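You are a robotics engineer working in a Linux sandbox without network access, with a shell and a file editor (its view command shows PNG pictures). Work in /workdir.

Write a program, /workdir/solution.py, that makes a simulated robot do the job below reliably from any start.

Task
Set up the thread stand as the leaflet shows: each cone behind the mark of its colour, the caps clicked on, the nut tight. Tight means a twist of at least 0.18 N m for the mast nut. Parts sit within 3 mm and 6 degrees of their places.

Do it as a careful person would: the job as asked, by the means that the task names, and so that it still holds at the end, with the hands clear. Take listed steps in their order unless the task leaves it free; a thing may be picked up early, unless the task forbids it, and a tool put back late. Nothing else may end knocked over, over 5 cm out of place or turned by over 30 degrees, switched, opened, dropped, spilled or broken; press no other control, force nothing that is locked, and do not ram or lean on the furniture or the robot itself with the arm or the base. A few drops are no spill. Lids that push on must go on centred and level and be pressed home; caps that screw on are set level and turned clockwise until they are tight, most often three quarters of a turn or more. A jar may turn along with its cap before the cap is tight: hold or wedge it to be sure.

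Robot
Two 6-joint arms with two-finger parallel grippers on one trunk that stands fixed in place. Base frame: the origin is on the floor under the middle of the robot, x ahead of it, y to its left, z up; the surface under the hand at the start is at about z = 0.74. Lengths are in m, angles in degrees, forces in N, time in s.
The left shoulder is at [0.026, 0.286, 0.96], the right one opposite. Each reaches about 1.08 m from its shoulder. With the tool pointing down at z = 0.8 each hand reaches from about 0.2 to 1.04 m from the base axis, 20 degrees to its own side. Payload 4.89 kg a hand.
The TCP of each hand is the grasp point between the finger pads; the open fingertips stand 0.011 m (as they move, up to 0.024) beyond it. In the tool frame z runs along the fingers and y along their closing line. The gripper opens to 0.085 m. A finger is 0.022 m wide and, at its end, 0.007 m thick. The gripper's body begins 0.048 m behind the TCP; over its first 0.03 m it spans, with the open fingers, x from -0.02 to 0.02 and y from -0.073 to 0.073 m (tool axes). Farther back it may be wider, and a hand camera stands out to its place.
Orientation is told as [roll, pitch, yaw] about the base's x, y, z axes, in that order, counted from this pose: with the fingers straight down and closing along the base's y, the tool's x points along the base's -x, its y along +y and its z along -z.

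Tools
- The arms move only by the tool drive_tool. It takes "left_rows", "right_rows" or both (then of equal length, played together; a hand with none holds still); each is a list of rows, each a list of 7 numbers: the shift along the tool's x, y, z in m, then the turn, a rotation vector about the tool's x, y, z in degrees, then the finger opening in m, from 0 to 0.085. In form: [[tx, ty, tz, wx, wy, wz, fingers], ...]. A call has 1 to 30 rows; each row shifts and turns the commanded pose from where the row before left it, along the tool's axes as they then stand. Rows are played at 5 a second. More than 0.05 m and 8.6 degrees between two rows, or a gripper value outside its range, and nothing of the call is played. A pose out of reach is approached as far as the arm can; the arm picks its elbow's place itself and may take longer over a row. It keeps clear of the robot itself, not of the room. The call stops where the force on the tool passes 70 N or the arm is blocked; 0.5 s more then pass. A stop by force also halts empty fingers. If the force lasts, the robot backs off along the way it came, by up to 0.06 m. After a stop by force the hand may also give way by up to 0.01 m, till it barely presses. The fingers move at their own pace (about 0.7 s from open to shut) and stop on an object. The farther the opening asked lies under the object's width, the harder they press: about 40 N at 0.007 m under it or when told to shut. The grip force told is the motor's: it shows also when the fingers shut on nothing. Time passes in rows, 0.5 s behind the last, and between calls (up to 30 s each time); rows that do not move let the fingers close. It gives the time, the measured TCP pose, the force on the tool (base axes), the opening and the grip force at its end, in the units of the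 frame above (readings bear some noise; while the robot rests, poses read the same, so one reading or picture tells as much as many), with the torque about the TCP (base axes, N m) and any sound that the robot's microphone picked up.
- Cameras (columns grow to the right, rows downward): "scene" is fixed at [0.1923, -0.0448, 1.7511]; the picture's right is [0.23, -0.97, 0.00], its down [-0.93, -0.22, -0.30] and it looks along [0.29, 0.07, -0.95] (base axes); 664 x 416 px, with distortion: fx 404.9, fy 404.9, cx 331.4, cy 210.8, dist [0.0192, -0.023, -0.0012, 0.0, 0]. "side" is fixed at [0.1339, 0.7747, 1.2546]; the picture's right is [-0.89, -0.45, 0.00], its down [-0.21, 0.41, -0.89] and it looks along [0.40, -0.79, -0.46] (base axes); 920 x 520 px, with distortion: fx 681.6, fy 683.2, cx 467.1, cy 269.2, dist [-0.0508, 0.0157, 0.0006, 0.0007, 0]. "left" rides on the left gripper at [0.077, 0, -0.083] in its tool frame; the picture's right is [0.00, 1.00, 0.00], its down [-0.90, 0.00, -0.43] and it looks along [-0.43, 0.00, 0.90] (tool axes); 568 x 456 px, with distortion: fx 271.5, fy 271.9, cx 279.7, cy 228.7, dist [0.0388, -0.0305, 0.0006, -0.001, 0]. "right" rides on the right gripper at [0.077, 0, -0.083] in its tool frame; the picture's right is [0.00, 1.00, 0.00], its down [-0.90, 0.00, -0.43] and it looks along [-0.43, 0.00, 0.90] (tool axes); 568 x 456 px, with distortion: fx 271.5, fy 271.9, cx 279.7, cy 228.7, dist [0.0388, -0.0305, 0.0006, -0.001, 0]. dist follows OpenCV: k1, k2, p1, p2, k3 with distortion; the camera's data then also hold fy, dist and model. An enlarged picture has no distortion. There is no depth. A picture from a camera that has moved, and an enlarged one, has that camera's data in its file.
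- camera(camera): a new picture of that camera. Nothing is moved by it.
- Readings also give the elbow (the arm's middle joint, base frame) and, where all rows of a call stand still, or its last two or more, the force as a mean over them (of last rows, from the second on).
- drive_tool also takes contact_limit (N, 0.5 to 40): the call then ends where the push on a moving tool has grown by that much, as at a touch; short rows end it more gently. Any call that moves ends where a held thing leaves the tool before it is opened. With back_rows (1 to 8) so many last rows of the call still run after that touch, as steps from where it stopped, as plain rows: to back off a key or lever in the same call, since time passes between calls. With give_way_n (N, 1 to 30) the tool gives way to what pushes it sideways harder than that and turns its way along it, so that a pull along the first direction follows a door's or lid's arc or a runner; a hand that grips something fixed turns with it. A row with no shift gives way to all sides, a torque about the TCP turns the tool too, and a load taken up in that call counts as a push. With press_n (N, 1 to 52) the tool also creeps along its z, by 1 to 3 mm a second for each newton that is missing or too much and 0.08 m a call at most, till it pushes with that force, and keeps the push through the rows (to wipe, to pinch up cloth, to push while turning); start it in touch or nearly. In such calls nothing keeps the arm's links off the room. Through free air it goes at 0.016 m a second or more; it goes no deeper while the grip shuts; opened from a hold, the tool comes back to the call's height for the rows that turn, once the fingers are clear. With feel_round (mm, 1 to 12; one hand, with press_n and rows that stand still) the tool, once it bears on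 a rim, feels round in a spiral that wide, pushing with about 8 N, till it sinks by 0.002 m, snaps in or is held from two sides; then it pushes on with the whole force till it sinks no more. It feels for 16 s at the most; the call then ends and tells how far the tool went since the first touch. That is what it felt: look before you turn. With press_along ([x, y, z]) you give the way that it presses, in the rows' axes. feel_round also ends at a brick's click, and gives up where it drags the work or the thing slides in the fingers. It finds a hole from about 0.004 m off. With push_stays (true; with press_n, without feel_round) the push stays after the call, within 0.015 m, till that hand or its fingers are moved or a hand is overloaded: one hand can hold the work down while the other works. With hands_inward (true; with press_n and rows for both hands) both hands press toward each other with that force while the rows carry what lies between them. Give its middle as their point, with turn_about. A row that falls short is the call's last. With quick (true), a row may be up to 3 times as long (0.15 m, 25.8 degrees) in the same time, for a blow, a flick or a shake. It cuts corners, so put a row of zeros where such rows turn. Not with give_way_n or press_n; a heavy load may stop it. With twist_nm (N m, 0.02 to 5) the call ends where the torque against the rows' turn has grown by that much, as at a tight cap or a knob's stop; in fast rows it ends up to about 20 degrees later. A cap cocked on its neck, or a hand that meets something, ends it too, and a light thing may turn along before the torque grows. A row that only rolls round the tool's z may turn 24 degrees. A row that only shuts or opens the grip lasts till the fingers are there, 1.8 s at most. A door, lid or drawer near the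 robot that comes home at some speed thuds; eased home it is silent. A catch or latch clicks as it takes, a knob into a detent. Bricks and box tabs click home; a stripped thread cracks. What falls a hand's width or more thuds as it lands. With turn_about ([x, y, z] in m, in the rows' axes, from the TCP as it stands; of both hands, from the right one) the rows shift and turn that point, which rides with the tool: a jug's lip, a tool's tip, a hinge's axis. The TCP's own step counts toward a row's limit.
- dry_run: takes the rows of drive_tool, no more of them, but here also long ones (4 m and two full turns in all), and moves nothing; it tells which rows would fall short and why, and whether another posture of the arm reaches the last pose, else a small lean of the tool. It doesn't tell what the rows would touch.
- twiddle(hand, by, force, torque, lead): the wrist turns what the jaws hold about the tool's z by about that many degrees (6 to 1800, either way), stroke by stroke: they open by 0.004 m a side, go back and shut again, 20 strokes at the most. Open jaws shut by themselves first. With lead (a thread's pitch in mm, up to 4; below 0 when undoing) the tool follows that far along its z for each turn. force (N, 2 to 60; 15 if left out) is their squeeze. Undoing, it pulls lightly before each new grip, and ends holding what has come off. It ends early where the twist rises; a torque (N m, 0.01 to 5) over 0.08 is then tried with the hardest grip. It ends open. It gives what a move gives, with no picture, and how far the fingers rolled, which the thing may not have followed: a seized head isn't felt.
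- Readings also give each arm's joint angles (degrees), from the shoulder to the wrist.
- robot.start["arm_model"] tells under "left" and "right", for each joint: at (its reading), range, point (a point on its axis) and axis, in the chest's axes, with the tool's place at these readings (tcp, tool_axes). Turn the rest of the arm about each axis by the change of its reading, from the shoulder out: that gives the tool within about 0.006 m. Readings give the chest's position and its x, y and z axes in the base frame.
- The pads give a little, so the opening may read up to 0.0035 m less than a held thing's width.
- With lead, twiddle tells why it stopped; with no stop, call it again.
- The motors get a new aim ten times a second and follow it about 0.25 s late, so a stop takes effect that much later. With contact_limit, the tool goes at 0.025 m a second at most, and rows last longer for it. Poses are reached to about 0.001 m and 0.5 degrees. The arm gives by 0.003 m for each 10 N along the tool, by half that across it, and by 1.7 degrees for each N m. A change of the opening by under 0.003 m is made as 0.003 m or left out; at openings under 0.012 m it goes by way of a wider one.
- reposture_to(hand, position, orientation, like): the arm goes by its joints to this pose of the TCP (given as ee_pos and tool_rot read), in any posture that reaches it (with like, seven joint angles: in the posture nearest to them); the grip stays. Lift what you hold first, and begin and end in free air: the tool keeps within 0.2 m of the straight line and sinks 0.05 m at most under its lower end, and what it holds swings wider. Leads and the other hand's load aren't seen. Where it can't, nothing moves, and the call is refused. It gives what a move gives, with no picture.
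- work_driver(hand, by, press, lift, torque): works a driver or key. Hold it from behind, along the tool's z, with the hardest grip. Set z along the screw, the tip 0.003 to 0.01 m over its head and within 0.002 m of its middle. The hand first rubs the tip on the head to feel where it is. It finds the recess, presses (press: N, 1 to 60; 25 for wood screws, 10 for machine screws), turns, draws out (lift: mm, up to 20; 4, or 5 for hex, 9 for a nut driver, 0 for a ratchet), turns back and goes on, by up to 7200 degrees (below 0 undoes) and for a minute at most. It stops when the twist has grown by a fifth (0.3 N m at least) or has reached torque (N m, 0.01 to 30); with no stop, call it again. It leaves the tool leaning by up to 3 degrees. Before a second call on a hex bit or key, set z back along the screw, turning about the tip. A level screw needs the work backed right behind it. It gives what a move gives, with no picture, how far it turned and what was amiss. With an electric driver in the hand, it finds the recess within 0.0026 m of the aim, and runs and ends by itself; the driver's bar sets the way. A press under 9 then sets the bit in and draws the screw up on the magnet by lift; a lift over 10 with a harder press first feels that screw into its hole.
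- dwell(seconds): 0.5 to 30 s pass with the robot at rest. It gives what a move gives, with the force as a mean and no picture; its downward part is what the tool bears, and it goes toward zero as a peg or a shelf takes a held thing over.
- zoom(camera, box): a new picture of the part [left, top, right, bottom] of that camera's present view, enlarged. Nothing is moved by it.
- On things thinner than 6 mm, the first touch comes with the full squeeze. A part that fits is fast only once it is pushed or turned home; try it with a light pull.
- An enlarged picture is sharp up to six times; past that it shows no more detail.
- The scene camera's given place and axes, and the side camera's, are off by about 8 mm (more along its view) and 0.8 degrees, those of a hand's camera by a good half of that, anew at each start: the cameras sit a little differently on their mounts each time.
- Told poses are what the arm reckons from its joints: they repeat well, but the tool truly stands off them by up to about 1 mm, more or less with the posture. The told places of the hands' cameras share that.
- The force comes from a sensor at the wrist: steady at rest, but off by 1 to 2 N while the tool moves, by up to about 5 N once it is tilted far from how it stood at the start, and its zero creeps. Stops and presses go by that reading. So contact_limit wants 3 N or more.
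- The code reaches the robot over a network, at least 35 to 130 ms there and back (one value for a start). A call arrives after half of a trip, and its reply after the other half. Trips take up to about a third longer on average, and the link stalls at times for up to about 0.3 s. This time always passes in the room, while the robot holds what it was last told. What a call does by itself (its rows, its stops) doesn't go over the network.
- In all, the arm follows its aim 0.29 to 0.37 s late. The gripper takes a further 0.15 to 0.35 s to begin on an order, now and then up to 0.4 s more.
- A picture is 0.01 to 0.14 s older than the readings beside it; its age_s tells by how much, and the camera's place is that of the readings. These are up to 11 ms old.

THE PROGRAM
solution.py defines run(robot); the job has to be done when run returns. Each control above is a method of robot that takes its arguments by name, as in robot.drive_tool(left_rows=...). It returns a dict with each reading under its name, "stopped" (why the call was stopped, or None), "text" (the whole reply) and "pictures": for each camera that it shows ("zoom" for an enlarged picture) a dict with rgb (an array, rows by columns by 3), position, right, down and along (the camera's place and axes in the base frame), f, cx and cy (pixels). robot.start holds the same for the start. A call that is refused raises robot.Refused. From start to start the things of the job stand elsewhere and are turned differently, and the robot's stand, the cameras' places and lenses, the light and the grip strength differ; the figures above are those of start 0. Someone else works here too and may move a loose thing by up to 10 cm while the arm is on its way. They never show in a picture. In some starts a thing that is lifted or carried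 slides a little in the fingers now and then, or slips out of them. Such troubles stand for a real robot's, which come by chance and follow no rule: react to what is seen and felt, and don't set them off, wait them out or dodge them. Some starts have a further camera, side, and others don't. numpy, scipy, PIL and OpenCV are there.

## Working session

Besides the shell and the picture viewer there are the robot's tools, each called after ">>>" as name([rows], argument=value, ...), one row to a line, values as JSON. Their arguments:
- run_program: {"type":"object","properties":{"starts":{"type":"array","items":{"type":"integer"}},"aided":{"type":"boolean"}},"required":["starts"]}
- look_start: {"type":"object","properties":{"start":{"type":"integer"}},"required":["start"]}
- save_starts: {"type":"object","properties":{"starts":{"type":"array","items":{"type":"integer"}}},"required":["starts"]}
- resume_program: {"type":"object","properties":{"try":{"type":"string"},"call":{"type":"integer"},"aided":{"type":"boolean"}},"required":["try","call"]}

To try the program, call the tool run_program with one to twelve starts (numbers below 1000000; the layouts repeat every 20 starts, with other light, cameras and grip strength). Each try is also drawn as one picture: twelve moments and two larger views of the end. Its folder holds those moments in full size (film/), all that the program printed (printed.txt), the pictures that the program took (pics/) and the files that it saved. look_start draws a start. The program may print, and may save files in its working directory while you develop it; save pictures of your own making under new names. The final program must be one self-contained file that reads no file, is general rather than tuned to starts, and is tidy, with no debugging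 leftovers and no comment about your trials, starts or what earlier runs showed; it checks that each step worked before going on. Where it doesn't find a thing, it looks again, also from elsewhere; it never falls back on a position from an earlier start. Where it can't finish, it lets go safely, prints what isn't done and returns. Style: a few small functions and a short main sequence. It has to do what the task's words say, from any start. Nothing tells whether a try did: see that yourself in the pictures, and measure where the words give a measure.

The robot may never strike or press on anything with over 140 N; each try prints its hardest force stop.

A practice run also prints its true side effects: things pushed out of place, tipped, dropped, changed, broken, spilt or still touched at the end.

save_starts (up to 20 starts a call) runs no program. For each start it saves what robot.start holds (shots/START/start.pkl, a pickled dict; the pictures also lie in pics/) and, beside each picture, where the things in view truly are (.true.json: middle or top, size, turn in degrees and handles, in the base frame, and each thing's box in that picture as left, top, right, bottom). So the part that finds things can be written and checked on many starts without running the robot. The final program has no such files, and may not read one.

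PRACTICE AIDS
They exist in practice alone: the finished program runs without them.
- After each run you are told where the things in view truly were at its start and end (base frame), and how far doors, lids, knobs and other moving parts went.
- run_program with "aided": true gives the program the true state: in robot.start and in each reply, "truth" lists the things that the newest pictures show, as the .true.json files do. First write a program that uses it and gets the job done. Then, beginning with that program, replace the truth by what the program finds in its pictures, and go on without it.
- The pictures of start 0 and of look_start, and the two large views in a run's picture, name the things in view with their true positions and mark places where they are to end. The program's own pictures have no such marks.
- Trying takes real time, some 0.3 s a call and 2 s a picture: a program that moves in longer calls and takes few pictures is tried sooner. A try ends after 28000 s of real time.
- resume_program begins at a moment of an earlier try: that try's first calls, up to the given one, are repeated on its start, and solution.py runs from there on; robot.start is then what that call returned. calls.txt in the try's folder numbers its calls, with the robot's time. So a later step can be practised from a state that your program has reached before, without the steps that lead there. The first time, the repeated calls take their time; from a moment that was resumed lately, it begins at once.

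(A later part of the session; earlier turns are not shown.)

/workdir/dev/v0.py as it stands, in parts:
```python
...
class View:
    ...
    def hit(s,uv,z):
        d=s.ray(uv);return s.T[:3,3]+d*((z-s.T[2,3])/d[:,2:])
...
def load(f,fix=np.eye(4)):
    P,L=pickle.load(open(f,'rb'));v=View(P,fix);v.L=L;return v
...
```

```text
pic scene 0.9s ['stopped', 'text', 'taken', 'truth']

start 30: the program ran to its end; ended at 79 s after 60 calls; force stops 0; side effects: none; picture: runs/006_start30/film.png
truly, at the start (base frame, m): thread stand base middle [0.478, 0.01, 0.801], turned 174.0 degrees; cone cushion middle [0.389, 0.189, 0.744], turned -171.0 degrees; cone holder middle [0.398, 0.114, 0.758], turned 143.0 degrees; thread cone middle [0.662, 0.192, 0.782], turned -86.0 degrees; cone cushion middle [0.599, -0.167, 0.744], turned -90.0 degrees; cone holder middle [0.382, 0.361, 0.758], turned -42.0 degrees; thread cone middle [0.553, 0.134, 0.782], turned -94.0 degrees; cone cushion middle [0.425, -0.131, 0.744], turned -85.0 degrees; cone holder middle [0.722, 0.365, 0.758], turned 174.0 degrees; thread cone middle [0.639, 0.279, 0.782], turned -106.0 degrees; cone cushion middle [0.628, -0.394, 0.744], turned -87.0 degrees; cone holder middle [0.66, 0.108, 0.758], turned -13.0 degrees; thread cone middle [0.556, 0.311, 0.782], turned -111.0 degrees; mast foot middle [0.554, -0.258, 0.795], turned -88.0 degrees; mast rod middle [0.556, -0.318, 0.802], turned -88.0 degrees; thread guide bar middle [0.328, -0.237, 0.745], turned -99.0 degrees
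truly, at the end (base frame, m): thread stand base middle [0.478, 0.01, 0.801], turned 174.0 degrees; cone cushion middle [0.389, 0.189, 0.744], turned -171.0 degrees; cone holder middle [0.398, 0.114, 0.758], turned 143.0 degrees; thread cone middle [0.662, 0.192, 0.782], turned -86.0 degrees; cone cushion middle [0.599, -0.167, 0.744], turned -90.0 degrees; cone holder middle [0.382, 0.361, 0.758], turned -42.0 degrees; thread cone middle [0.553, 0.134, 0.782], turned -94.0 degrees; cone cushion middle [0.425, -0.131, 0.744], turned -85.0 degrees; cone holder middle [0.722, 0.365, 0.758], turned 174.0 degrees; thread cone middle [0.639, 0.279, 0.782], turned -106.0 degrees; cone cushion middle [0.628, -0.394, 0.744], turned -87.0 degrees; cone holder middle [0.66, 0.108, 0.758], turned -13.0 degrees; thread cone middle [0.556, 0.311, 0.782], turned -111.0 degrees; mast foot middle [0.554, -0.258, 0.795], turned -88.0 degrees; mast rod middle [0.556, -0.318, 0.802], turned -88.0 degrees; thread guide bar middle [0.328, -0.237, 0.745], turned -99.0 degrees
'stopped', 'text', 'taken', 'truth']
go [ 0.45 -0.2   1.08] 1.4s t 37.2 [0.4508, -0.1994, 1.0807] [0.0, 0.2, 0.3] F [-0.4, 0.0, -0.3] T [0.02, -0.03, 0.0] gap 0.0853 0.0 stop None []
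go [ 0.42 -0.48  1.1 ] 1.3s t 39.4 [0.4188, -0.4807, 1.0997] [0.0, -0.2, -0.1] F [-0.6, 0.2, 0.1] T [-0.02, -0.08, 0.0] gap 0.0853 0.1 stop None []
go [0.42 0.33 1.1 ] 0.7s t 41.0 [0.4197, 0.3306, 1.0994] [0.2, 10.0, 0.0] F [0.9, -1.2, -0.1] T [0.14, 0.13, 0.0] gap 0.0853 0.0 stop None []
pic sur_left0 0.9s ['stopped', 'text', 'taken', 'truth']
go [0.62 0.3  1.1 ] 0.8s t 44.3 [0.6209, 0.2997, 1.0994] [0.1, 0.1, -0.1] F [1.0, 0.3, -0.1] T [-0.04, 0.12, 0.0] gap 0.0853 0.2 stop None []
pic sur_left1 0.9s ['stopped', 'text', 'taken', 'truth']
go [0.62 0.   1.1 ] 1.3s t 48.9 [0.6218, 0.0006, 1.1006] [0.1, 0.0, -0.1] F [1.4, 0.7, 0.2] T [-0.1, 0.21, 0.01] gap 0.0853 0.0 stop None []
pic sur_left2 0.9s ['stopped', 'text', 'taken', 'truth']
go [0.42 0.   1.1 ] 1.2s t 53.1 [0.4198, -0.0024, 1.1003] [-0.1, 10.2, 0.1] F [0.9, -0.3, -0.3] T [0.05, 0.13, 0.01] gap 0.0853 0.1 stop None []
pic sur_left3 1.2s ['stopped', 'text', 'taken', 'truth']
go [0.4634 0.01   0.961 ] 0.8s t 56.2 [0.4638, 0.0109, 0.9613] [-0.2, 0.0, 0.0] F [0.7, -0.6, 0.8] T [0.07, 0.09, 0.01] gap 0.0853 0.0 stop None []
pic cal_left0 1.3s ['stopped', 'text', 'taken', 'truth']
go [0.4755 0.0244 0.961 ] 1.2s t 60.6 [0.4755, 0.0241, 0.9606] [0.1, 0.2, -79.8] F [1.1, -0.8, -0.1] T [0.1, 0.15, 0.01] gap 0.0853 0.1 stop None []
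pic cal_left1 0.9s ['stopped', 'text', 'taken', 'truth']
go [0.3785 0.1036 0.9958] 0.9s t 64.1 [0.3783, 0.1041, 0.996] [-2.0, -22.0, -39.5] F [0.8, -1.1, 0.2] T [0.17, 0.1, 0.01] gap 0.0853 0.1 stop None []
pic cal_left2 1.4s ['stopped', 'text', 'taken', 'truth']
go [0.398  0.0564 0.9698] 1.3s t 68.5 [0.3985, 0.0564, 0.9704] [-21.7, -1.9, 40.6] F [0.7, -1.1, 0.8] T [0.19, 0.11, 0.0] gap 0.0853 0.0 stop None []
pic cal_left3 0.9s ['stopped', 'text', 'taken', 'truth']
go [ 0.4755 -0.0044  0.961 ] 0.9s t 72.0 [0.4754, -0.0045, 0.9611] [-0.2, -0.1, 80.2] F [0.1, 0.7, 0.5] T [-0.09, 0.01, 0.0] gap 0.0853 0.1 stop None []
pic cal_left4 1.2s ['stopped', 'text', 'taken', 'truth']
go [0.45 0.2  1.08] 1.3s t 76.4 [0.4504, 0.1998, 1.0796] [-0.1, -0.2, 0.0] F [1.1, -0.6, -0.1] T [0.09, 0.16, 0.01] gap 0.0853 0.0 stop None []
go [0.42 0.48 1.1 ] 1.3s t 78.6 [0.4203, 0.4795, 1.101] [0.1, -0.1, 0.1] F [1.3, 0.0, 0.6] T [0.0, 0.17, 0.02] gap 0.0853 0.1 stop None []
pic scene 0.9s ['stopped', 'text', 'taken', 'truth']

start 32: the program ran to its end; ended at 78 s after 60 calls; force stops 0; side effects: none; picture: runs/006_start32/film.png
truly, at the start (base frame, m): thread stand base middle [0.699, -0.034, 0.801], turned 77.0 degrees; cone cushion middle [0.561, -0.152, 0.744], turned 50.0 degrees; cone holder middle [0.675, 0.387, 0.758], turned 3.0 degrees; thread cone middle [0.741, 0.19, 0.782], turned 5.0 degrees; cone cushion middle [0.452, 0.193, 0.744], turned 46.0 degrees; cone holder middle [0.43, 0.367, 0.758], turned -112.0 degrees; thread cone middle [0.578, 0.195, 0.782], turned -68.0 degrees; cone cushion middle [0.387, -0.165, 0.744], turned -41.0 degrees; cone holder middle [0.848, 0.221, 0.758], turned -31.0 degrees; thread cone middle [0.719, 0.274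, 0.782], turned -106.0 degrees; cone cushion middle [0.559, -0.44, 0.744], turned -45.0 degrees; cone holder middle [0.421, 0.098, 0.758], turned 1.0 degrees; thread cone middle [0.602, 0.3, 0.782], turned -90.0 degrees; mast foot middle [0.66, -0.26, 0.795], turned -90.0 degrees; mast rod middle [0.66, -0.32, 0.802], turned -90.0 degrees; thread guide bar middle [0.488, -0.038, 0.745], turned -88.0 degrees
truly, at the end (base frame, m): thread stand base middle [0.699, -0.034, 0.801], turned 77.0 degrees; cone cushion middle [0.561, -0.152, 0.744], turned 50.0 degrees; cone holder middle [0.675, 0.387, 0.758], turned 3.0 degrees; thread cone middle [0.741, 0.19, 0.782], turned 5.0 degrees; cone cushion middle [0.452, 0.193, 0.744], turned 46.0 degrees; cone holder middle [0.43, 0.367, 0.758], turned -112.0 degrees; thread cone middle [0.578, 0.195, 0.782], turned -68.0 degrees; cone cushion middle [0.387, -0.165, 0.744], turned -41.0 degrees; cone holder middle [0.848, 0.221, 0.758], turned -31.0 degrees; thread cone middle [0.719, 0.274, 0.782], turned -106.0 degrees; cone cushion middle [0.559, -0.44, 0.744], turned -45.0 degrees; cone holder middle [0.421, 0.098, 0.758], turned 1.0 degrees; thread cone middle [0.602, 0.3, 0.782], turned -90.0 degrees; mast foot middle [0.66, -0.26, 0.795], turned -90.0 degrees; mast rod middle [0.66, -0.32, 0.802], turned -90.0 degrees; thread guide bar middle [0.488, -0.038, 0.745], turned -88.0 degrees
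opped', 'text', 'taken', 'truth']
go [ 0.45 -0.2   1.08] 1.3s t 37.9 [0.4499, -0.2, 1.0804] [0.1, 0.1, 0.0] F [0.7, -0.6, 0.3] T [0.09, 0.12, -0.01] gap 0.0853 0.1 stop None []
go [ 0.42 -0.48  1.1 ] 1.2s t 40.0 [0.4197, -0.4801, 1.1001] [0.3, 0.2, 0.1] F [0.3, -0.1, -0.3] T [-0.01, 0.07, -0.01] gap 0.0853 0.1 stop None []
go [0.42 0.33 1.1 ] 0.7s t 41.6 [0.4198, 0.3306, 1.1009] [0.3, 10.1, 0.0] F [0.2, 0.6, 0.6] T [-0.11, 0.02, 0.01] gap 0.0853 0.0 stop None []
pic sur_left0 1.0s ['stopped', 'text', 'taken', 'truth']
go [0.62 0.3  1.1 ] 0.8s t 44.9 [0.6211, 0.2992, 1.0993] [-0.2, 0.3, 0.0] F [-0.1, 0.1, 0.6] T [-0.04, -0.01, 0.0] gap 0.0853 0.0 stop None []
pic sur_left1 0.8s ['stopped', 'text', 'taken', 'truth']
go [0.62 0.   1.1 ] 1.0s t 48.5 [0.6201, -0.0002, 1.1001] [0.3, 0.1, 0.1] F [0.0, 0.8, 0.7] T [-0.12, 0.01, 0.0] gap 0.0853 0.0 stop None []
pic sur_left2 0.8s ['stopped', 'text', 'taken', 'truth']
go [0.42 0.   1.1 ] 0.8s t 51.7 [0.42, -0.0005, 1.0992] [0.1, 9.6, 0.1] F [1.1, 0.7, 1.0] T [-0.1, 0.14, 0.02] gap 0.0853 0.0 stop None []
pic sur_left3 0.8s ['stopped', 'text', 'taken', 'truth']
go [ 0.6844 -0.034   0.961 ] 1.0s t 55.2 [0.6846, -0.0336, 0.9608] [-0.1, 0.3, 0.0] F [-0.1, 0.4, 0.2] T [-0.08, -0.02, 0.0] gap 0.0853 0.1 stop None []
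pic cal_left0 0.9s ['stopped', 'text', 'taken', 'truth']
go [ 0.6965 -0.0196  0.961 ] 1.4s t 59.7 [0.696, -0.0196, 0.9608] [-0.2, 0.1, -79.7] F [-0.2, 0.3, 0.6] T [-0.06, -0.03, 0.0] gap 0.0853 0.1 stop None []
pic cal_left1 1.0s ['stopped', 'text', 'taken', 'truth']
go [0.5894 0.0475 0.9958] 0.9s t 63.1 [0.5895, 0.0481, 0.9953] [2.0, -22.1, -40.8] F [-0.2, -0.4, 0.1] T [0.1, 0.02, 0.05] gap 0.0853 0.1 stop None []
pic cal_left2 0.9s ['stopped', 'text', 'taken', 'truth']
go [0.6068 0.0017 0.9743] 1.3s t 67.5 [0.607, 0.0014, 0.9742] [-21.3, -5.4, 41.1] F [-0.4, 0.8, 0.2] T [-0.06, -0.01, 0.0] gap 0.0853 0.0 stop None []
pic cal_left3 0.8s ['stopped', 'text', 'taken', 'truth']
go [ 0.6965 -0.0484  0.961 ] 0.9s t 70.9 [0.6971, -0.0481, 0.9617] [-0.1, 0.2, 79.9] F [0.0, 0.8, 0.7] T [-0.12, 0.02, 0.0] gap 0.0853 0.0 stop None []
pic cal_left4 0.8s ['stopped', 'text', 'taken', 'truth']
go [0.45 0.2  1.08] 1.2s t 75.1 [0.4494, 0.1988, 1.0807] [-0.1, -0.2, 0.2] F [0.1, -0.1, 0.2] T [0.01, 0.02, 0.0] gap 0.0853 0.1 stop None []
go [0.42 0.48 1.1 ] 1.2s t 77.3 [0.4197, 0.4804, 1.101] [0.1, 0.3, 0.2] F [-0.4, 0.1, 0.5] T [-0.01, -0.06, 0.0] gap 0.0853 0.1 stop None []
pic scene 0.9s ['stopped', 'text', 'taken', 'truth']

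start 33: the program ran to its end; ended at 82 s after 60 calls; force stops 0; side effects: none; picture: runs/006_start33/film.png
truly, at the start (base frame, m): thread stand base middle [0.671, 0.012, 0.801], turned -88.0 degrees; cone cushion middle [0.571, 0.121, 0.744], turned 162.0 degrees; cone holder middle [0.565, 0.226, 0.758], turned -170.0 degrees; thread cone middle [0.767, 0.227, 0.782], turned -88.0 degrees; cone cushion middle [0.483, 0.224, 0.744], turned -39.0 degrees; cone holder middle [0.685, 0.404, 0.758], turned -153.0 degrees; thread cone middle [0.634, 0.221, 0.782], turned 164.0 degrees; cone cushion middle [0.765, -0.017, 0.744], turned -86.0 degrees; cone holder middle [0.781, 0.138, 0.758], turned 131.0 degrees; thread cone middle [0.768, 0.32, 0.782], turned -85.0 degrees; cone cushion middle [0.492, -0.203, 0.744], turned -3.0 degrees; cone holder middle [0.512, 0.358, 0.758], turned -179.0 degrees; thread cone middle [0.651, 0.333, 0.782], turned -100.0 degrees; mast foot middle [0.711, -0.195, 0.795], turned -94.0 degrees; mast rod middle [0.707, -0.255, 0.802], turned -94.0 degrees; thread guide bar middle [0.476, -0.007, 0.745], turned 106.0 degrees
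truly, at the end (base frame, m): thread stand base middle [0.671, 0.012, 0.801], turned -88.0 degrees; cone cushion middle [0.571, 0.121, 0.744], turned 162.0 degrees; cone holder middle [0.565, 0.226, 0.758], turned -170.0 degrees; thread cone middle [0.767, 0.227, 0.782], turned -88.0 degrees; cone cushion middle [0.483, 0.224, 0.744], turned -39.0 degrees; cone holder middle [0.685, 0.404, 0.758], turned -153.0 degrees; thread cone middle [0.634, 0.221, 0.782], turned 164.0 degrees; cone cushion middle [0.765, -0.017, 0.744], turned -86.0 degrees; cone holder middle [0.781, 0.138, 0.758], turned 131.0 degrees; thread cone middle [0.768, 0.32, 0.782], turned -85.0 degrees; cone cushion middle [0.492, -0.203, 0.744], turned -3.0 degrees; cone holder middle [0.512, 0.358, 0.758], turned -179.0 degrees; thread cone middle [0.651, 0.333, 0.782], turned -100.0 degrees; mast foot middle [0.711, -0.195, 0.795], turned -94.0 degrees; mast rod middle [0.707, -0.255, 0.802], turned -94.0 degrees; thread guide bar middle [0.476, -0.007, 0.745], turned 106.0 degrees
stopped', 'text', 'taken', 'truth']
go [ 0.45 -0.2   1.08] 1.3s t 39.1 [0.4491, -0.1992, 1.0799] [-0.1, 0.0, 0.1] F [-0.3, -0.5, 0.3] T [0.06, -0.04, 0.01] gap 0.0852 0.0 stop None []
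go [ 0.42 -0.48  1.1 ] 1.2s t 41.3 [0.4194, -0.4791, 1.1006] [0.1, -0.1, 0.1] F [-0.7, 0.3, 0.5] T [-0.07, -0.09, 0.0] gap 0.0852 0.1 stop None []
go [0.42 0.33 1.1 ] 0.7s t 42.9 [0.4202, 0.33, 1.1] [0.2, 10.0, 0.0] F [0.6, -0.4, 0.5] T [0.06, 0.08, 0.01] gap 0.0852 0.0 stop None []
pic sur_left0 0.9s ['stopped', 'text', 'taken', 'truth']
go [0.62 0.3  1.1 ] 1.1s t 46.9 [0.6199, 0.3001, 1.0993] [0.0, 0.2, 0.0] F [0.1, -0.2, -0.3] T [0.02, 0.01, 0.01] gap 0.0852 0.0 stop None []
pic sur_left1 1.0s ['stopped', 'text', 'taken', 'truth']
go [0.62 0.   1.1 ] 1.3s t 51.4 [0.6204, -0.0001, 1.1007] [-0.2, -0.1, 0.0] F [0.3, -0.2, -0.1] T [0.02, 0.04, 0.0] gap 0.0852 0.2 stop None []
pic sur_left2 1.3s ['stopped', 'text', 'taken', 'truth']
go [0.42 0.   1.1 ] 1.2s t 55.5 [0.4204, -0.0014, 1.0999] [0.2, 10.0, 0.1] F [1.2, -0.5, 0.6] T [0.09, 0.14, -0.01] gap 0.0852 0.0 stop None []
pic sur_left3 1.3s ['stopped', 'text', 'taken', 'truth']
go [0.6564 0.012  0.961 ] 1.3s t 59.9 [0.6555, 0.0119, 0.9609] [0.2, 0.1, 0.0] F [0.2, -0.1, 0.1] T [0.0, 0.03, 0.0] gap 0.0852 0.1 stop None []
pic cal_left0 0.9s ['stopped', 'text', 'taken', 'truth']
go [0.6685 0.0264 0.961 ] 1.2s t 64.4 [0.6684, 0.0263, 0.961] [-0.1, -0.2, -80.1] F [0.4, -0.3, 0.0] T [0.04, 0.03, 0.01] gap 0.0852 0.0 stop None []
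pic cal_left1 1.6s ['stopped', 'text', 'taken', 'truth']
go [0.5598 0.091  0.9957] 0.9s t 67.8 [0.5593, 0.0922, 0.9952] [2.4, -22.2, -40.2] F [-0.2, -0.5, -1.2] T [0.03, -0.1, 0.04] gap 0.0852 0.1 stop None []
pic cal_left2 1.1s ['stopped', 'text', 'taken', 'truth']
go [0.5768 0.0456 0.9751] 1.2s t 72.0 [0.5768, 0.0455, 0.9748] [-21.1, -6.2, 41.0] F [-0.8, 0.2, -0.7] T [-0.07, -0.15, 0.02] gap 0.0852 0.0 stop None []
pic cal_left3 1.0s ['stopped', 'text', 'taken', 'truth']
go [ 0.6685 -0.0024  0.961 ] 0.9s t 75.3 [0.6684, -0.0024, 0.9604] [0.2, -0.1, 80.1] F [0.5, 0.1, 0.3] T [-0.02, 0.06, 0.01] gap 0.0852 0.0 stop None []
pic cal_left4 1.0s ['stopped', 'text', 'taken', 'truth']
go [0.45 0.2  1.08] 1.3s t 79.8 [0.4506, 0.1995, 1.0805] [0.0, 0.0, 0.2] F [0.6, -0.2, 0.0] T [0.04, 0.06, -0.01] gap 0.0852 0.0 stop None []
go [0.42 0.48 1.1 ] 1.3s t 82.0 [0.42, 0.48, 1.0992] [-0.2, -0.1, 0.2] F [0.8, 0.0, 0.3] T [0.01, 0.09, -0.01] gap 0.0852 0.1 stop None []
pic scene 1.0s ['stopped', 'text', 'taken', 'truth']

start 35: the program ran to its end; ended at 77 s after 60 calls; force stops 0; side effects: none; picture: runs/006_start35/film.png
truly, at the start (base frame, m): thread stand base middle [0.577, -0.082, 0.801], turned -77.0 degrees; cone cushion middle [0.439, 0.205, 0.744], turned -156.0 degrees; cone holder middle [0.628, 0.321, 0.758], turned -149.0 degrees; thread cone middle [0.726, 0.152, 0.782], turned -88.0 degrees; cone cushion middle [0.747, 0.039, 0.744], turned 27.0 degrees; cone holder middle [0.5, 0.329, 0.758], turned -114.0 degrees; thread cone middle [0.636, 0.153, 0.782], turned -81.0 degrees; cone cushion middle [0.544, 0.165, 0.744], turned -41.0 degrees; cone holder middle [0.876, 0.231, 0.758], turned -97.0 degrees; thread cone middle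 [0.769, 0.233, 0.782], turned -114.0 degrees; cone cushion middle [0.718, -0.104, 0.744], turned 161.0 degrees; cone holder middle [0.428, 0.129, 0.758], turned 32.0 degrees; thread cone middle [0.646, 0.23, 0.782], turned -85.0 degrees; mast foot middle [0.66, -0.31, 0.795], turned -90.0 degrees; mast rod middle [0.66, -0.37, 0.802], turned -90.0 degrees; thread guide bar middle [0.452, -0.312, 0.745], turned 87.0 degrees
truly, at the end (base frame, m): thread stand base middle [0.577, -0.082, 0.801], turned -77.0 degrees; cone cushion middle [0.439, 0.205, 0.744], turned -156.0 degrees; cone holder middle [0.628, 0.321, 0.758], turned -149.0 degrees; thread cone middle [0.726, 0.152, 0.782], turned -88.0 degrees; cone cushion middle [0.747, 0.039, 0.744], turned 27.0 degrees; cone holder middle [0.5, 0.329, 0.758], turned -114.0 degrees; thread cone middle [0.636, 0.153, 0.782], turned -81.0 degrees; cone cushion middle [0.544, 0.165, 0.744], turned -41.0 degrees; cone holder middle [0.876, 0.231, 0.758], turned -97.0 degrees; thread cone middle [0.769, 0.233, 0.782], turned -114.0 degrees; cone cushion middle [0.718, -0.104, 0.744], turned 161.0 degrees; cone holder middle [0.428, 0.129, 0.758], turned 32.0 degrees; thread cone middle [0.646, 0.23, 0.782], turned -85.0 degrees; mast foot middle [0.66, -0.31, 0.795], turned -90.0 degrees; mast rod middle [0.66, -0.37, 0.802], turned -90.0 degrees; thread guide bar middle [0.452, -0.312, 0.745], turned 87.0 degrees
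 'truth']
go [ 0.45 -0.2   1.08] 1.3s t 37.2 [0.4499, -0.2001, 1.0803] [-0.1, 0.0, 0.2] F [0.1, 0.3, -0.3] T [-0.04, 0.02, 0.01] gap 0.0853 0.0 stop None []
go [ 0.42 -0.48  1.1 ] 1.3s t 39.3 [0.4194, -0.4797, 1.1004] [0.2, -0.2, -0.3] F [0.0, -0.1, 0.3] T [0.01, 0.01, 0.0] gap 0.0853 0.0 stop None []
go [0.42 0.33 1.1 ] 0.7s t 40.8 [0.4191, 0.3302, 1.1001] [0.2, 9.9, 0.1] F [-0.2, 0.4, -0.1] T [-0.06, 0.01, 0.0] gap 0.0853 0.1 stop None []
pic sur_left0 1.0s ['stopped', 'text', 'taken', 'truth']
go [0.62 0.3  1.1 ] 0.8s t 43.7 [0.6209, 0.2987, 1.0998] [0.2, 0.3, -0.2] F [-0.4, 0.1, 0.0] T [-0.02, -0.07, -0.02] gap 0.0853 0.1 stop None []
pic sur_left1 1.0s ['stopped', 'text', 'taken', 'truth']
go [0.62 0.   1.1 ] 1.3s t 48.0 [0.6198, 0.0005, 1.1004] [0.1, 0.1, -0.2] F [0.0, 0.1, -0.1] T [-0.01, -0.01, 0.0] gap 0.0853 0.0 stop None []
pic sur_left2 1.2s ['stopped', 'text', 'taken', 'truth']
go [0.42 0.   1.1 ] 1.1s t 51.8 [0.4206, -0.0014, 1.0997] [-0.1, 9.9, 0.1] F [-0.3, 0.3, 0.3] T [-0.02, -0.02, 0.01] gap 0.0853 0.1 stop None []
pic sur_left3 0.9s ['stopped', 'text', 'taken', 'truth']
go [ 0.5624 -0.082   0.961 ] 1.1s t 55.6 [0.5612, -0.0814, 0.961] [-0.1, 0.1, 0.1] F [-0.3, 0.2, -0.4] T [-0.04, -0.02, -0.01] gap 0.0853 0.1 stop None []
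pic cal_left0 0.9s ['stopped', 'text', 'taken', 'truth']
go [ 0.5745 -0.0676  0.961 ] 1.3s t 59.8 [0.5743, -0.0682, 0.9613] [-0.2, 0.0, -79.8] F [-0.3, -0.9, 0.3] T [0.09, -0.03, 0.0] gap 0.0853 0.0 stop None []
pic cal_left1 1.1s ['stopped', 'text', 'taken', 'truth']
go [0.4772 0.0113 0.9958] 0.8s t 62.9 [0.4774, 0.0117, 0.9951] [-1.6, -22.1, -40.0] F [0.2, -0.9, 0.1] T [0.15, 0.04, -0.02] gap 0.0853 0.1 stop None []
pic cal_left2 0.9s ['stopped', 'text', 'taken', 'truth']
go [ 0.4966 -0.0359  0.97  ] 1.2s t 67.1 [0.4971, -0.0363, 0.9702] [-22.0, -2.3, 40.4] F [0.3, -0.7, 0.2] T [0.09, 0.06, 0.0] gap 0.0853 0.0 stop None []
pic cal_left3 1.1s ['stopped', 'text', 'taken', 'truth']
go [ 0.5745 -0.0964  0.961 ] 0.9s t 70.3 [0.5741, -0.0953, 0.9605] [0.3, 0.1, 80.4] F [-0.2, 0.1, 0.2] T [-0.02, -0.04, 0.0] gap 0.0853 0.1 stop None []
pic cal_left4 1.0s ['stopped', 'text', 'taken', 'truth']
go [0.45 0.2  1.08] 1.4s t 74.6 [0.4502, 0.1997, 1.0808] [0.1, -0.2, -0.2] F [-0.1, -0.8, 0.1] T [0.12, -0.01, 0.0] gap 0.0853 0.1 stop None []
go [0.42 0.48 1.1 ] 1.2s t 76.8 [0.4201, 0.4798, 1.1002] [0.0, 0.1, -0.2] F [0.2, -0.6, -0.2] T [0.09, 0.02, 0.0] gap 0.0853 0.0 stop None []
pic scene 1.0s ['stopped', 'text', 'taken', 'truth']

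start 36: the program ran to its end; ended at 77 s after 60 calls; force stops 0; side effects: none; picture: runs/006_start36/film.png
truly, at the start (base frame, m): thread stand base middle [0.527, -0.082, 0.801], turned -90.0 degrees; cone cushion middle [0.41, -0.027, 0.744], turned 99.0 degrees; cone holder middle [0.655, 0.034, 0.758], turned 63.0 degrees; thread cone middle [0.638, 0.127, 0.782], turned -5.0 degrees; cone cushion middle [0.322, -0.15, 0.744], turned 145.0 degrees; cone holder middle [0.537, 0.34, 0.758], turned -138.0 degrees; thread cone middle [0.561, 0.15, 0.782], turned -85.0 degrees; cone cushion middle [0.624, -0.084, 0.744], turned -18.0 degrees; cone holder middle [0.469, 0.319, 0.758], turned -73.0 degrees; thread cone middle [0.627, 0.223, 0.782], turned -93.0 degrees; cone cushion middle [0.37, -0.466, 0.744], turned -15.0 degrees; cone holder middle [0.789, 0.176, 0.758], turned 3.0 degrees; thread cone middle [0.514, 0.23, 0.782], turned -97.0 degrees; mast foot middle [0.559, -0.355, 0.795], turned -81.0 degrees; mast rod middle [0.568, -0.415, 0.802], turned -81.0 degrees; thread guide bar middle [0.376, 0.161, 0.745], turned -108.0 degrees
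truly, at the end (base frame, m): thread stand base middle [0.527, -0.082, 0.801], turned -90.0 degrees; cone cushion middle [0.41, -0.027, 0.744], turned 99.0 degrees; cone holder middle [0.655, 0.034, 0.758], turned 63.0 degrees; thread cone middle [0.638, 0.127, 0.782], turned -5.0 degrees; cone cushion middle [0.322, -0.15, 0.744], turned 145.0 degrees; cone holder middle [0.537, 0.34, 0.758], turned -138.0 degrees; thread cone middle [0.561, 0.15, 0.782], turned -85.0 degrees; cone cushion middle [0.624, -0.084, 0.744], turned -18.0 degrees; cone holder middle [0.469, 0.319, 0.758], turned -73.0 degrees; thread cone middle [0.627, 0.223, 0.782], turned -93.0 degrees; cone cushion middle [0.37, -0.466, 0.744], turned -15.0 degrees; cone holder middle [0.789, 0.176, 0.758], turned 3.0 degrees; thread cone middle [0.514, 0.23, 0.782], turned -97.0 degrees; mast foot middle [0.559, -0.355, 0.795], turned -81.0 degrees; mast rod middle [0.568, -0.415, 0.802], turned -81.0 degrees; thread guide bar middle [0.376, 0.161, 0.745], turned -108.0 degrees
truth']
go [ 0.45 -0.2   1.08] 1.2s t 38.2 [0.4494, -0.1995, 1.0806] [-0.2, -0.1, 0.0] F [-0.1, 0.0, -0.2] T [0.03, -0.03, 0.03] gap 0.0852 0.0 stop None []
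go [ 0.42 -0.48  1.1 ] 1.3s t 40.3 [0.4208, -0.4805, 1.0991] [0.4, 0.1, 0.1] F [0.2, -0.1, 0.1] T [0.0, 0.02, 0.04] gap 0.0852 0.0 stop None []
go [0.42 0.33 1.1 ] 0.7s t 41.8 [0.4197, 0.3302, 1.1006] [0.2, 10.1, 0.0] F [-0.1, -0.1, -1.0] T [0.01, 0.02, -0.01] gap 0.0852 0.0 stop None []
pic sur_left0 1.0s ['stopped', 'text', 'taken', 'truth']
go [0.62 0.3  1.1 ] 0.8s t 44.8 [0.62, 0.2995, 1.0994] [0.2, 0.2, 0.0] F [-0.5, -0.5, -0.5] T [0.07, -0.08, 0.01] gap 0.0852 0.0 stop None []
pic sur_left1 0.9s ['stopped', 'text', 'taken', 'truth']
go [0.62 0.   1.1 ] 1.3s t 49.1 [0.6198, 0.0009, 1.1007] [-0.1, -0.1, 0.1] F [0.1, -0.2, -0.7] T [0.03, 0.02, 0.01] gap 0.0852 0.0 stop None []
pic sur_left2 1.4s ['stopped', 'text', 'taken', 'truth']
go [0.42 0.   1.1 ] 1.1s t 53.0 [0.4202, -0.0003, 1.1001] [0.0, 9.8, 0.1] F [0.4, -0.5, -0.2] T [0.07, 0.05, -0.02] gap 0.0852 0.0 stop None []
pic sur_left3 0.9s ['stopped', 'text', 'taken', 'truth']
go [ 0.5124 -0.082   0.961 ] 0.9s t 56.0 [0.5113, -0.0825, 0.9602] [0.1, 0.5, -0.3] F [0.1, 0.3, -0.3] T [-0.05, 0.01, 0.02] gap 0.0852 0.1 stop None []
pic cal_left0 1.0s ['stopped', 'text', 'taken', 'truth']
go [ 0.5245 -0.0676  0.961 ] 1.2s t 60.0 [0.5245, -0.068, 0.9613] [0.0, 0.0, -80.0] F [0.2, -0.8, 0.0] T [0.12, 0.02, 0.0] gap 0.0852 0.0 stop None []
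pic cal_left1 1.1s ['stopped', 'text', 'taken', 'truth']
go [0.4309 0.0147 0.9957] 0.9s t 63.3 [0.4306, 0.0151, 0.9961] [-2.8, -22.2, -39.3] F [-1.1, -1.9, -0.2] T [0.25, -0.14, 0.15] gap 0.0852 0.0 stop None []
pic cal_left2 1.0s ['stopped', 'text', 'taken', 'truth']
go [ 0.4507 -0.0329  0.9685] 1.2s t 67.5 [0.4512, -0.0333, 0.9678] [-21.7, -0.9, 40.3] F [-1.5, -0.7, 0.0] T [0.09, -0.17, 0.15] gap 0.0852 0.1 stop None []
pic cal_left3 0.9s ['stopped', 'text', 'taken', 'truth']
go [ 0.5245 -0.0964  0.961 ] 0.8s t 70.7 [0.5245, -0.096, 0.9618] [-0.1, -0.3, 80.0] F [0.0, -0.1, -0.5] T [0.01, 0.0, 0.01] gap 0.0852 0.0 stop None []
pic cal_left4 0.9s ['stopped', 'text', 'taken', 'truth']
go [0.45 0.2  1.08] 1.2s t 74.7 [0.4493, 0.2004, 1.0777] [-0.2, -0.1, -0.1] F [0.0, -0.3, -0.9] T [0.03, -0.01, 0.0] gap 0.0852 0.1 stop None []
go [0.42 0.48 1.1 ] 1.4s t 77.0 [0.4188, 0.4794, 1.1003] [-0.2, 0.0, 0.0] F [0.0, -0.8, -0.1] T [0.11, -0.01, 0.01] gap 0.0852 0.1 stop None []
pic scene 0.9s ['stopped', 'text', 'taken', 'truth']

start 37: the program ran to its end; ended at 77 s after 60 calls; force stops 0; side effects: none; picture: runs/006_start37/film.png
truly, at the start (base frame, m): thread stand base middle [0.522, -0.13, 0.801], turned -90.0 degrees; cone cushion middle [0.596, 0.24, 0.744], turned 81.0 degrees; cone holder middle [0.666, -0.077, 0.758], turned 163.0 degrees; thread cone middle [0.635, 0.112, 0.782], turned -89.0 degrees; cone cushion middle [0.423, -0.001, 0.744], turned -168.0 degrees; cone holder middle [0.608, 0.029, 0.758], turned 5.0 degrees; thread cone middle [0.53, 0.091, 0.782], turned -84.0 degrees; cone cushion middle [0.385, -0.187, 0.744], turned 66.0 degrees; cone holder middle [0.417, -0.1, 0.758], turned -34.0 degrees; thread cone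 middle [0.716, 0.15, 0.782], turned -79.0 degrees; cone cushion middle [0.343, -0.305, 0.744], turned -41.0 degrees; cone holder middle [0.426, 0.163, 0.758], turned 73.0 degrees; thread cone middle [0.517, 0.174, 0.782], turned -86.0 degrees; mast foot middle [0.548, -0.357, 0.795], turned -92.0 degrees; mast rod middle [0.546, -0.417, 0.802], turned -92.0 degrees; thread guide bar middle [0.335, 0.01, 0.745], turned -81.0 degrees
truly, at the end (base frame, m): thread stand base middle [0.522, -0.13, 0.801], turned -90.0 degrees; cone cushion middle [0.596, 0.24, 0.744], turned 81.0 degrees; cone holder middle [0.666, -0.077, 0.758], turned 163.0 degrees; thread cone middle [0.635, 0.112, 0.782], turned -89.0 degrees; cone cushion middle [0.423, -0.001, 0.744], turned -168.0 degrees; cone holder middle [0.608, 0.029, 0.758], turned 5.0 degrees; thread cone middle [0.53, 0.091, 0.782], turned -84.0 degrees; cone cushion middle [0.385, -0.187, 0.744], turned 66.0 degrees; cone holder middle [0.417, -0.1, 0.758], turned -34.0 degrees; thread cone middle [0.716, 0.15, 0.782], turned -79.0 degrees; cone cushion middle [0.343, -0.305, 0.744], turned -41.0 degrees; cone holder middle [0.426, 0.163, 0.758], turned 73.0 degrees; thread cone middle [0.517, 0.174, 0.782], turned -86.0 degrees; mast foot middle [0.548, -0.357, 0.795], turned -92.0 degrees; mast rod middle [0.546, -0.417, 0.802], turned -92.0 degrees; thread guide bar middle [0.335, 0.01, 0.745], turned -81.0 degrees
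, 'taken', 'truth']
go [ 0.45 -0.2   1.08] 1.3s t 36.9 [0.4504, -0.2003, 1.0808] [-0.4, -0.1, -0.2] F [0.0, 0.0, 0.2] T [0.01, 0.01, -0.01] gap 0.0852 0.1 stop None []
go [ 0.42 -0.48  1.1 ] 1.2s t 39.0 [0.4199, -0.4793, 1.0991] [0.5, 0.2, -0.1] F [0.3, 0.3, 0.5] T [-0.05, 0.06, 0.0] gap 0.0852 0.0 stop None []
go [0.42 0.33 1.1 ] 0.7s t 40.5 [0.4195, 0.33, 1.0998] [0.2, 9.9, -0.1] F [0.6, 1.3, -0.1] T [-0.19, 0.08, 0.06] gap 0.0852 0.1 stop None []
pic sur_left0 1.4s ['stopped', 'text', 'taken', 'truth']
go [0.62 0.3  1.1 ] 0.8s t 43.4 [0.6203, 0.3, 1.0994] [0.1, 0.4, 0.4] F [0.1, 0.1, 0.2] T [-0.04, 0.01, 0.0] gap 0.0852 0.1 stop None []
pic sur_left1 1.9s ['stopped', 'text', 'taken', 'truth']
go [0.62 0.   1.1 ] 1.3s t 47.6 [0.6196, 0.001, 1.1009] [-0.1, -0.3, -0.1] F [-0.1, 0.2, 0.2] T [-0.04, -0.02, -0.01] gap 0.0852 0.1 stop None []
pic sur_left2 2.1s ['stopped', 'text', 'taken', 'truth']
go [0.42 0.   1.1 ] 1.1s t 51.5 [0.4199, -0.0003, 1.1003] [-0.1, 10.1, -0.1] F [0.6, 1.2, 0.1] T [-0.17, 0.08, 0.04] gap 0.0852 0.1 stop None []
pic sur_left3 1.6s ['stopped', 'text', 'taken', 'truth']
go [ 0.5074 -0.13    0.961 ] 1.2s t 55.3 [0.507, -0.1292, 0.9604] [0.2, 0.1, 0.0] F [0.1, 0.0, 0.1] T [0.0, 0.0, 0.0] gap 0.0852 0.0 stop None []
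pic cal_left0 1.8s ['stopped', 'text', 'taken', 'truth']
go [ 0.5195 -0.1156  0.961 ] 1.3s t 59.4 [0.5196, -0.1161, 0.9613] [-0.1, 0.2, -80.0] F [-0.4, 0.4, 0.1] T [-0.06, -0.05, 0.0] gap 0.0852 0.1 stop None []
pic cal_left1 1.7s ['stopped', 'text', 'taken', 'truth']
go [ 0.4299 -0.0301  0.9955] 0.9s t 62.6 [0.4297, -0.0299, 0.9955] [-4.0, -22.3, -39.3] F [0.2, -2.6, -0.4] T [0.37, -0.01, 0.04] gap 0.0852 0.0 stop None []
pic cal_left2 1.8s ['stopped', 'text', 'taken', 'truth']
go [ 0.4499 -0.0781  0.9671] 1.4s t 66.7 [0.4503, -0.0771, 0.9667] [-21.4, 0.1, 40.3] F [0.1, -2.2, -0.1] T [0.3, 0.01, 0.04] gap 0.0852 0.0 stop None []
pic cal_left3 1.4s ['stopped', 'text', 'taken', 'truth']
go [ 0.5195 -0.1444  0.961 ] 0.8s t 69.9 [0.5186, -0.1447, 0.961] [0.0, 0.1, 80.1] F [-0.1, 0.6, 0.0] T [-0.1, 0.0, -0.01] gap 0.0852 0.1 stop None []
pic cal_left4 1.2s ['stopped', 'text', 'taken', 'truth']
go [0.45 0.2  1.08] 1.5s t 75.1 [0.4505, 0.1989, 1.0804] [0.0, -0.2, 0.0] F [-0.4, -0.3, 0.1] T [0.03, -0.07, 0.01] gap 0.0852 0.0 stop None []
go [0.42 0.48 1.1 ] 1.1s t 77.1 [0.4199, 0.4804, 1.0997] [-0.3, -0.2, 0.0] F [0.0, -0.3, 0.0] T [0.05, -0.02, 0.01] gap 0.0852 0.0 stop None []
pic scene 1.3s ['stopped', 'text', 'taken', 'truth']

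start 39: the program ran to its end; ended at 74 s after 60 calls; force stops 0; side effects: none; picture: runs/006_start39/film.png
truly, at the start (base frame, m): thread stand base middle [0.475, -0.039, 0.801], turned -95.0 degrees; cone cushion middle [0.313, 0.277, 0.744], turned 14.0 degrees; cone holder middle [0.28, 0.155, 0.758], turned -131.0 degrees; thread cone middle [0.603, 0.201, 0.782], turned 134.0 degrees; cone cushion middle [0.367, 0.102, 0.744], turned -90.0 degrees; cone holder middle [0.62, 0.39, 0.758], turned -68.0 degrees; thread cone middle [0.446, 0.182, 0.782], turned -76.0 degrees; cone cushion middle [0.591, -0.064, 0.744], turned -83.0 degrees; cone holder middle [0.352, 0.352, 0.758], turned 60.0 degrees; thread cone middle [0.586, 0.291, 0.782], turned -90.0 degrees; cone cushion middle [0.451, -0.453, 0.744], turned -173.0 degrees; cone holder middle [0.616, 0.047, 0.758], turned 2.0 degrees; thread cone middle [0.485, 0.297, 0.782], turned -89.0 degrees; mast foot middle [0.495, -0.279, 0.795], turned -82.0 degrees; mast rod middle [0.503, -0.339, 0.802], turned -82.0 degrees; thread guide bar middle [0.267, -0.089, 0.745], turned -87.0 degrees
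truly, at the end (base frame, m): thread stand base middle [0.475, -0.039, 0.801], turned -95.0 degrees; cone cushion middle [0.313, 0.277, 0.744], turned 14.0 degrees; cone holder middle [0.28, 0.155, 0.758], turned -131.0 degrees; thread cone middle [0.603, 0.201, 0.782], turned 134.0 degrees; cone cushion middle [0.367, 0.102, 0.744], turned -90.0 degrees; cone holder middle [0.62, 0.39, 0.758], turned -68.0 degrees; thread cone middle [0.446, 0.182, 0.782], turned -76.0 degrees; cone cushion middle [0.591, -0.064, 0.744], turned -83.0 degrees; cone holder middle [0.352, 0.352, 0.758], turned 60.0 degrees; thread cone middle [0.586, 0.291, 0.782], turned -90.0 degrees; cone cushion middle [0.451, -0.453, 0.744], turned -173.0 degrees; cone holder middle [0.616, 0.047, 0.758], turned 2.0 degrees; thread cone middle [0.485, 0.297, 0.782], turned -89.0 degrees; mast foot middle [0.495, -0.279, 0.795], turned -82.0 degrees; mast rod middle [0.503, -0.339, 0.802], turned -82.0 degrees; thread guide bar middle [0.267, -0.089, 0.745], turned -87.0 degrees
opped', 'text', 'taken', 'truth']
go [ 0.45 -0.2   1.08] 1.3s t 34.7 [0.4503, -0.2, 1.0806] [0.1, 0.0, 0.1] F [-0.2, 0.4, -1.3] T [-0.03, -0.03, -0.01] gap 0.0853 0.1 stop None []
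go [ 0.42 -0.48  1.1 ] 1.2s t 36.8 [0.4194, -0.48, 1.1003] [0.4, -0.2, 0.0] F [-0.1, 0.1, -0.5] T [0.0, -0.01, 0.0] gap 0.0853 0.0 stop None []
go [0.42 0.33 1.1 ] 0.6s t 38.3 [0.42, 0.3295, 1.1] [0.4, 9.9, 0.1] F [-0.7, -0.5, 0.6] T [0.06, -0.11, -0.01] gap 0.0853 0.1 stop None []
pic sur_left0 0.9s ['stopped', 'text', 'taken', 'truth']
go [0.62 0.3  1.1 ] 0.9s t 41.5 [0.6204, 0.2997, 1.0986] [0.0, 0.2, 0.0] F [-0.3, -0.3, 0.6] T [0.03, -0.06, 0.0] gap 0.0853 0.0 stop None []
pic sur_left1 0.9s ['stopped', 'text', 'taken', 'truth']
go [0.62 0.   1.1 ] 1.2s t 45.7 [0.6195, 0.001, 1.0998] [0.0, 0.1, 0.0] F [-0.1, -0.4, 0.4] T [0.04, -0.01, -0.01] gap 0.0853 0.1 stop None []
pic sur_left2 1.3s ['stopped', 'text', 'taken', 'truth']
go [0.42 0.   1.1 ] 1.1s t 49.6 [0.4211, -0.0008, 1.1] [0.1, 10.1, 0.1] F [-1.4, -1.0, 0.5] T [0.15, -0.21, -0.02] gap 0.0853 0.2 stop None []
pic sur_left3 1.0s ['stopped', 'text', 'taken', 'truth']
go [ 0.4604 -0.039   0.961 ] 0.7s t 52.4 [0.4597, -0.0395, 0.961] [-0.1, 0.0, 0.1] F [-0.8, -0.5, 1.1] T [0.07, -0.12, 0.01] gap 0.0853 0.1 stop None []
pic cal_left0 1.1s ['stopped', 'text', 'taken', 'truth']
go [ 0.4725 -0.0246  0.961 ] 1.4s t 56.9 [0.4726, -0.0243, 0.9603] [-0.1, 0.0, -80.1] F [-0.6, -0.8, 1.6] T [0.11, -0.09, 0.0] gap 0.0853 0.0 stop None []
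pic cal_left1 1.4s ['stopped', 'text', 'taken', 'truth']
go [0.38   0.0587 0.9956] 0.9s t 60.1 [0.3799, 0.0591, 0.9958] [-2.8, -21.8, -39.5] F [1.4, -1.9, 1.8] T [0.34, 0.23, 0.02] gap 0.0853 0.1 stop None []
pic cal_left2 1.2s ['stopped', 'text', 'taken', 'truth']
go [0.3999 0.0109 0.9681] 1.2s t 64.2 [0.3996, 0.0104, 0.9682] [-22.2, -0.9, 40.3] F [1.9, -1.0, 1.6] T [0.19, 0.31, -0.03] gap 0.0853 0.2 stop None []
pic cal_left3 0.9s ['stopped', 'text', 'taken', 'truth']
go [ 0.4725 -0.0534  0.961 ] 0.9s t 67.4 [0.472, -0.0527, 0.9608] [0.1, 0.1, 79.9] F [-0.6, -0.6, 0.9] T [0.07, -0.08, -0.01] gap 0.0853 0.1 stop None []
pic cal_left4 1.0s ['stopped', 'text', 'taken', 'truth']
go [0.45 0.2  1.08] 1.5s t 71.4 [0.4501, 0.2, 1.0806] [0.2, 0.1, 0.1] F [0.1, -1.1, 0.7] T [0.17, 0.0, -0.01] gap 0.0853 0.0 stop None []
go [0.42 0.48 1.1 ] 1.1s t 73.5 [0.4186, 0.4794, 1.1] [0.0, 0.0, 0.2] F [0.4, -1.6, 1.7] T [0.24, 0.02, -0.01] gap 0.0853 0.1 stop None []
pic scene 1.0s ['stopped', 'text', 'taken', 'truth']
```

```bash
cd /workdir
cat > tmp/seg.py <<'EOF'
import sys;sys.path.insert(0,'dev')
import v0,pickle,numpy as np,cv2,glob
from PIL import Image
def feats(v):
    im=np.log(cv2.GaussianBlur(v.rgb.astype(np.float32),(0,0),.8)+8)
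    F=np.stack([im.mean(2),im[...,0]-im[...,1],im[...,1]-im[...,2]],-1)
    s=F[::4,::4];H,W=s.shape[:2];uv=np.stack(np.meshgrid(np.arange(W)*4,np.arange(H)*4),-1).reshape(-1,2);X=v.hit(uv,.74).reshape(H,W,3)
    m=(X[...,0]>.33)&(X[...,0]<.8)&(abs(X[...,1])<.55)&(s[...,1]+s[...,2]>.08)&(s[...,0]>4.3)
    bg=np.median(s[m],0)
    for tol in(1.3,1,1):
        w=((abs(s-bg)/[.22,.05,.05]).max(2)<tol).astype(np.float32)
        g=lambda a:cv2.GaussianBlur(a,(0,0),7)
        bg=(g(s*w[...,None])+.003*np.median(s[m],0))/(g(w)[...,None]+.003)
    return F-cv2.resize(bg,F.shape[1::-1])
if __name__=='__main__':
    rows=[]
    for f in ['006_start28/sur_left3','006_start32/sur_left2','006_start26/sur_left0']:
        v=v0.load(f'runs/{f}.pkl');D=feats(v)
        a=np.clip(128+D[...,0]*250,0,255);b=np.clip(128+(D[...,1]+D[...,2])*400,0,255)
        rows.append(np.hstack([v.rgb,np.dstack([a]*3),np.dstack([b]*3)]).astype(np.uint8))
    Image.fromarray(np.vstack(rows)).resize((1363,1094)).save('tmp/a.png')
EOF
python3 tmp/seg.py
```

```text
(no output)
```

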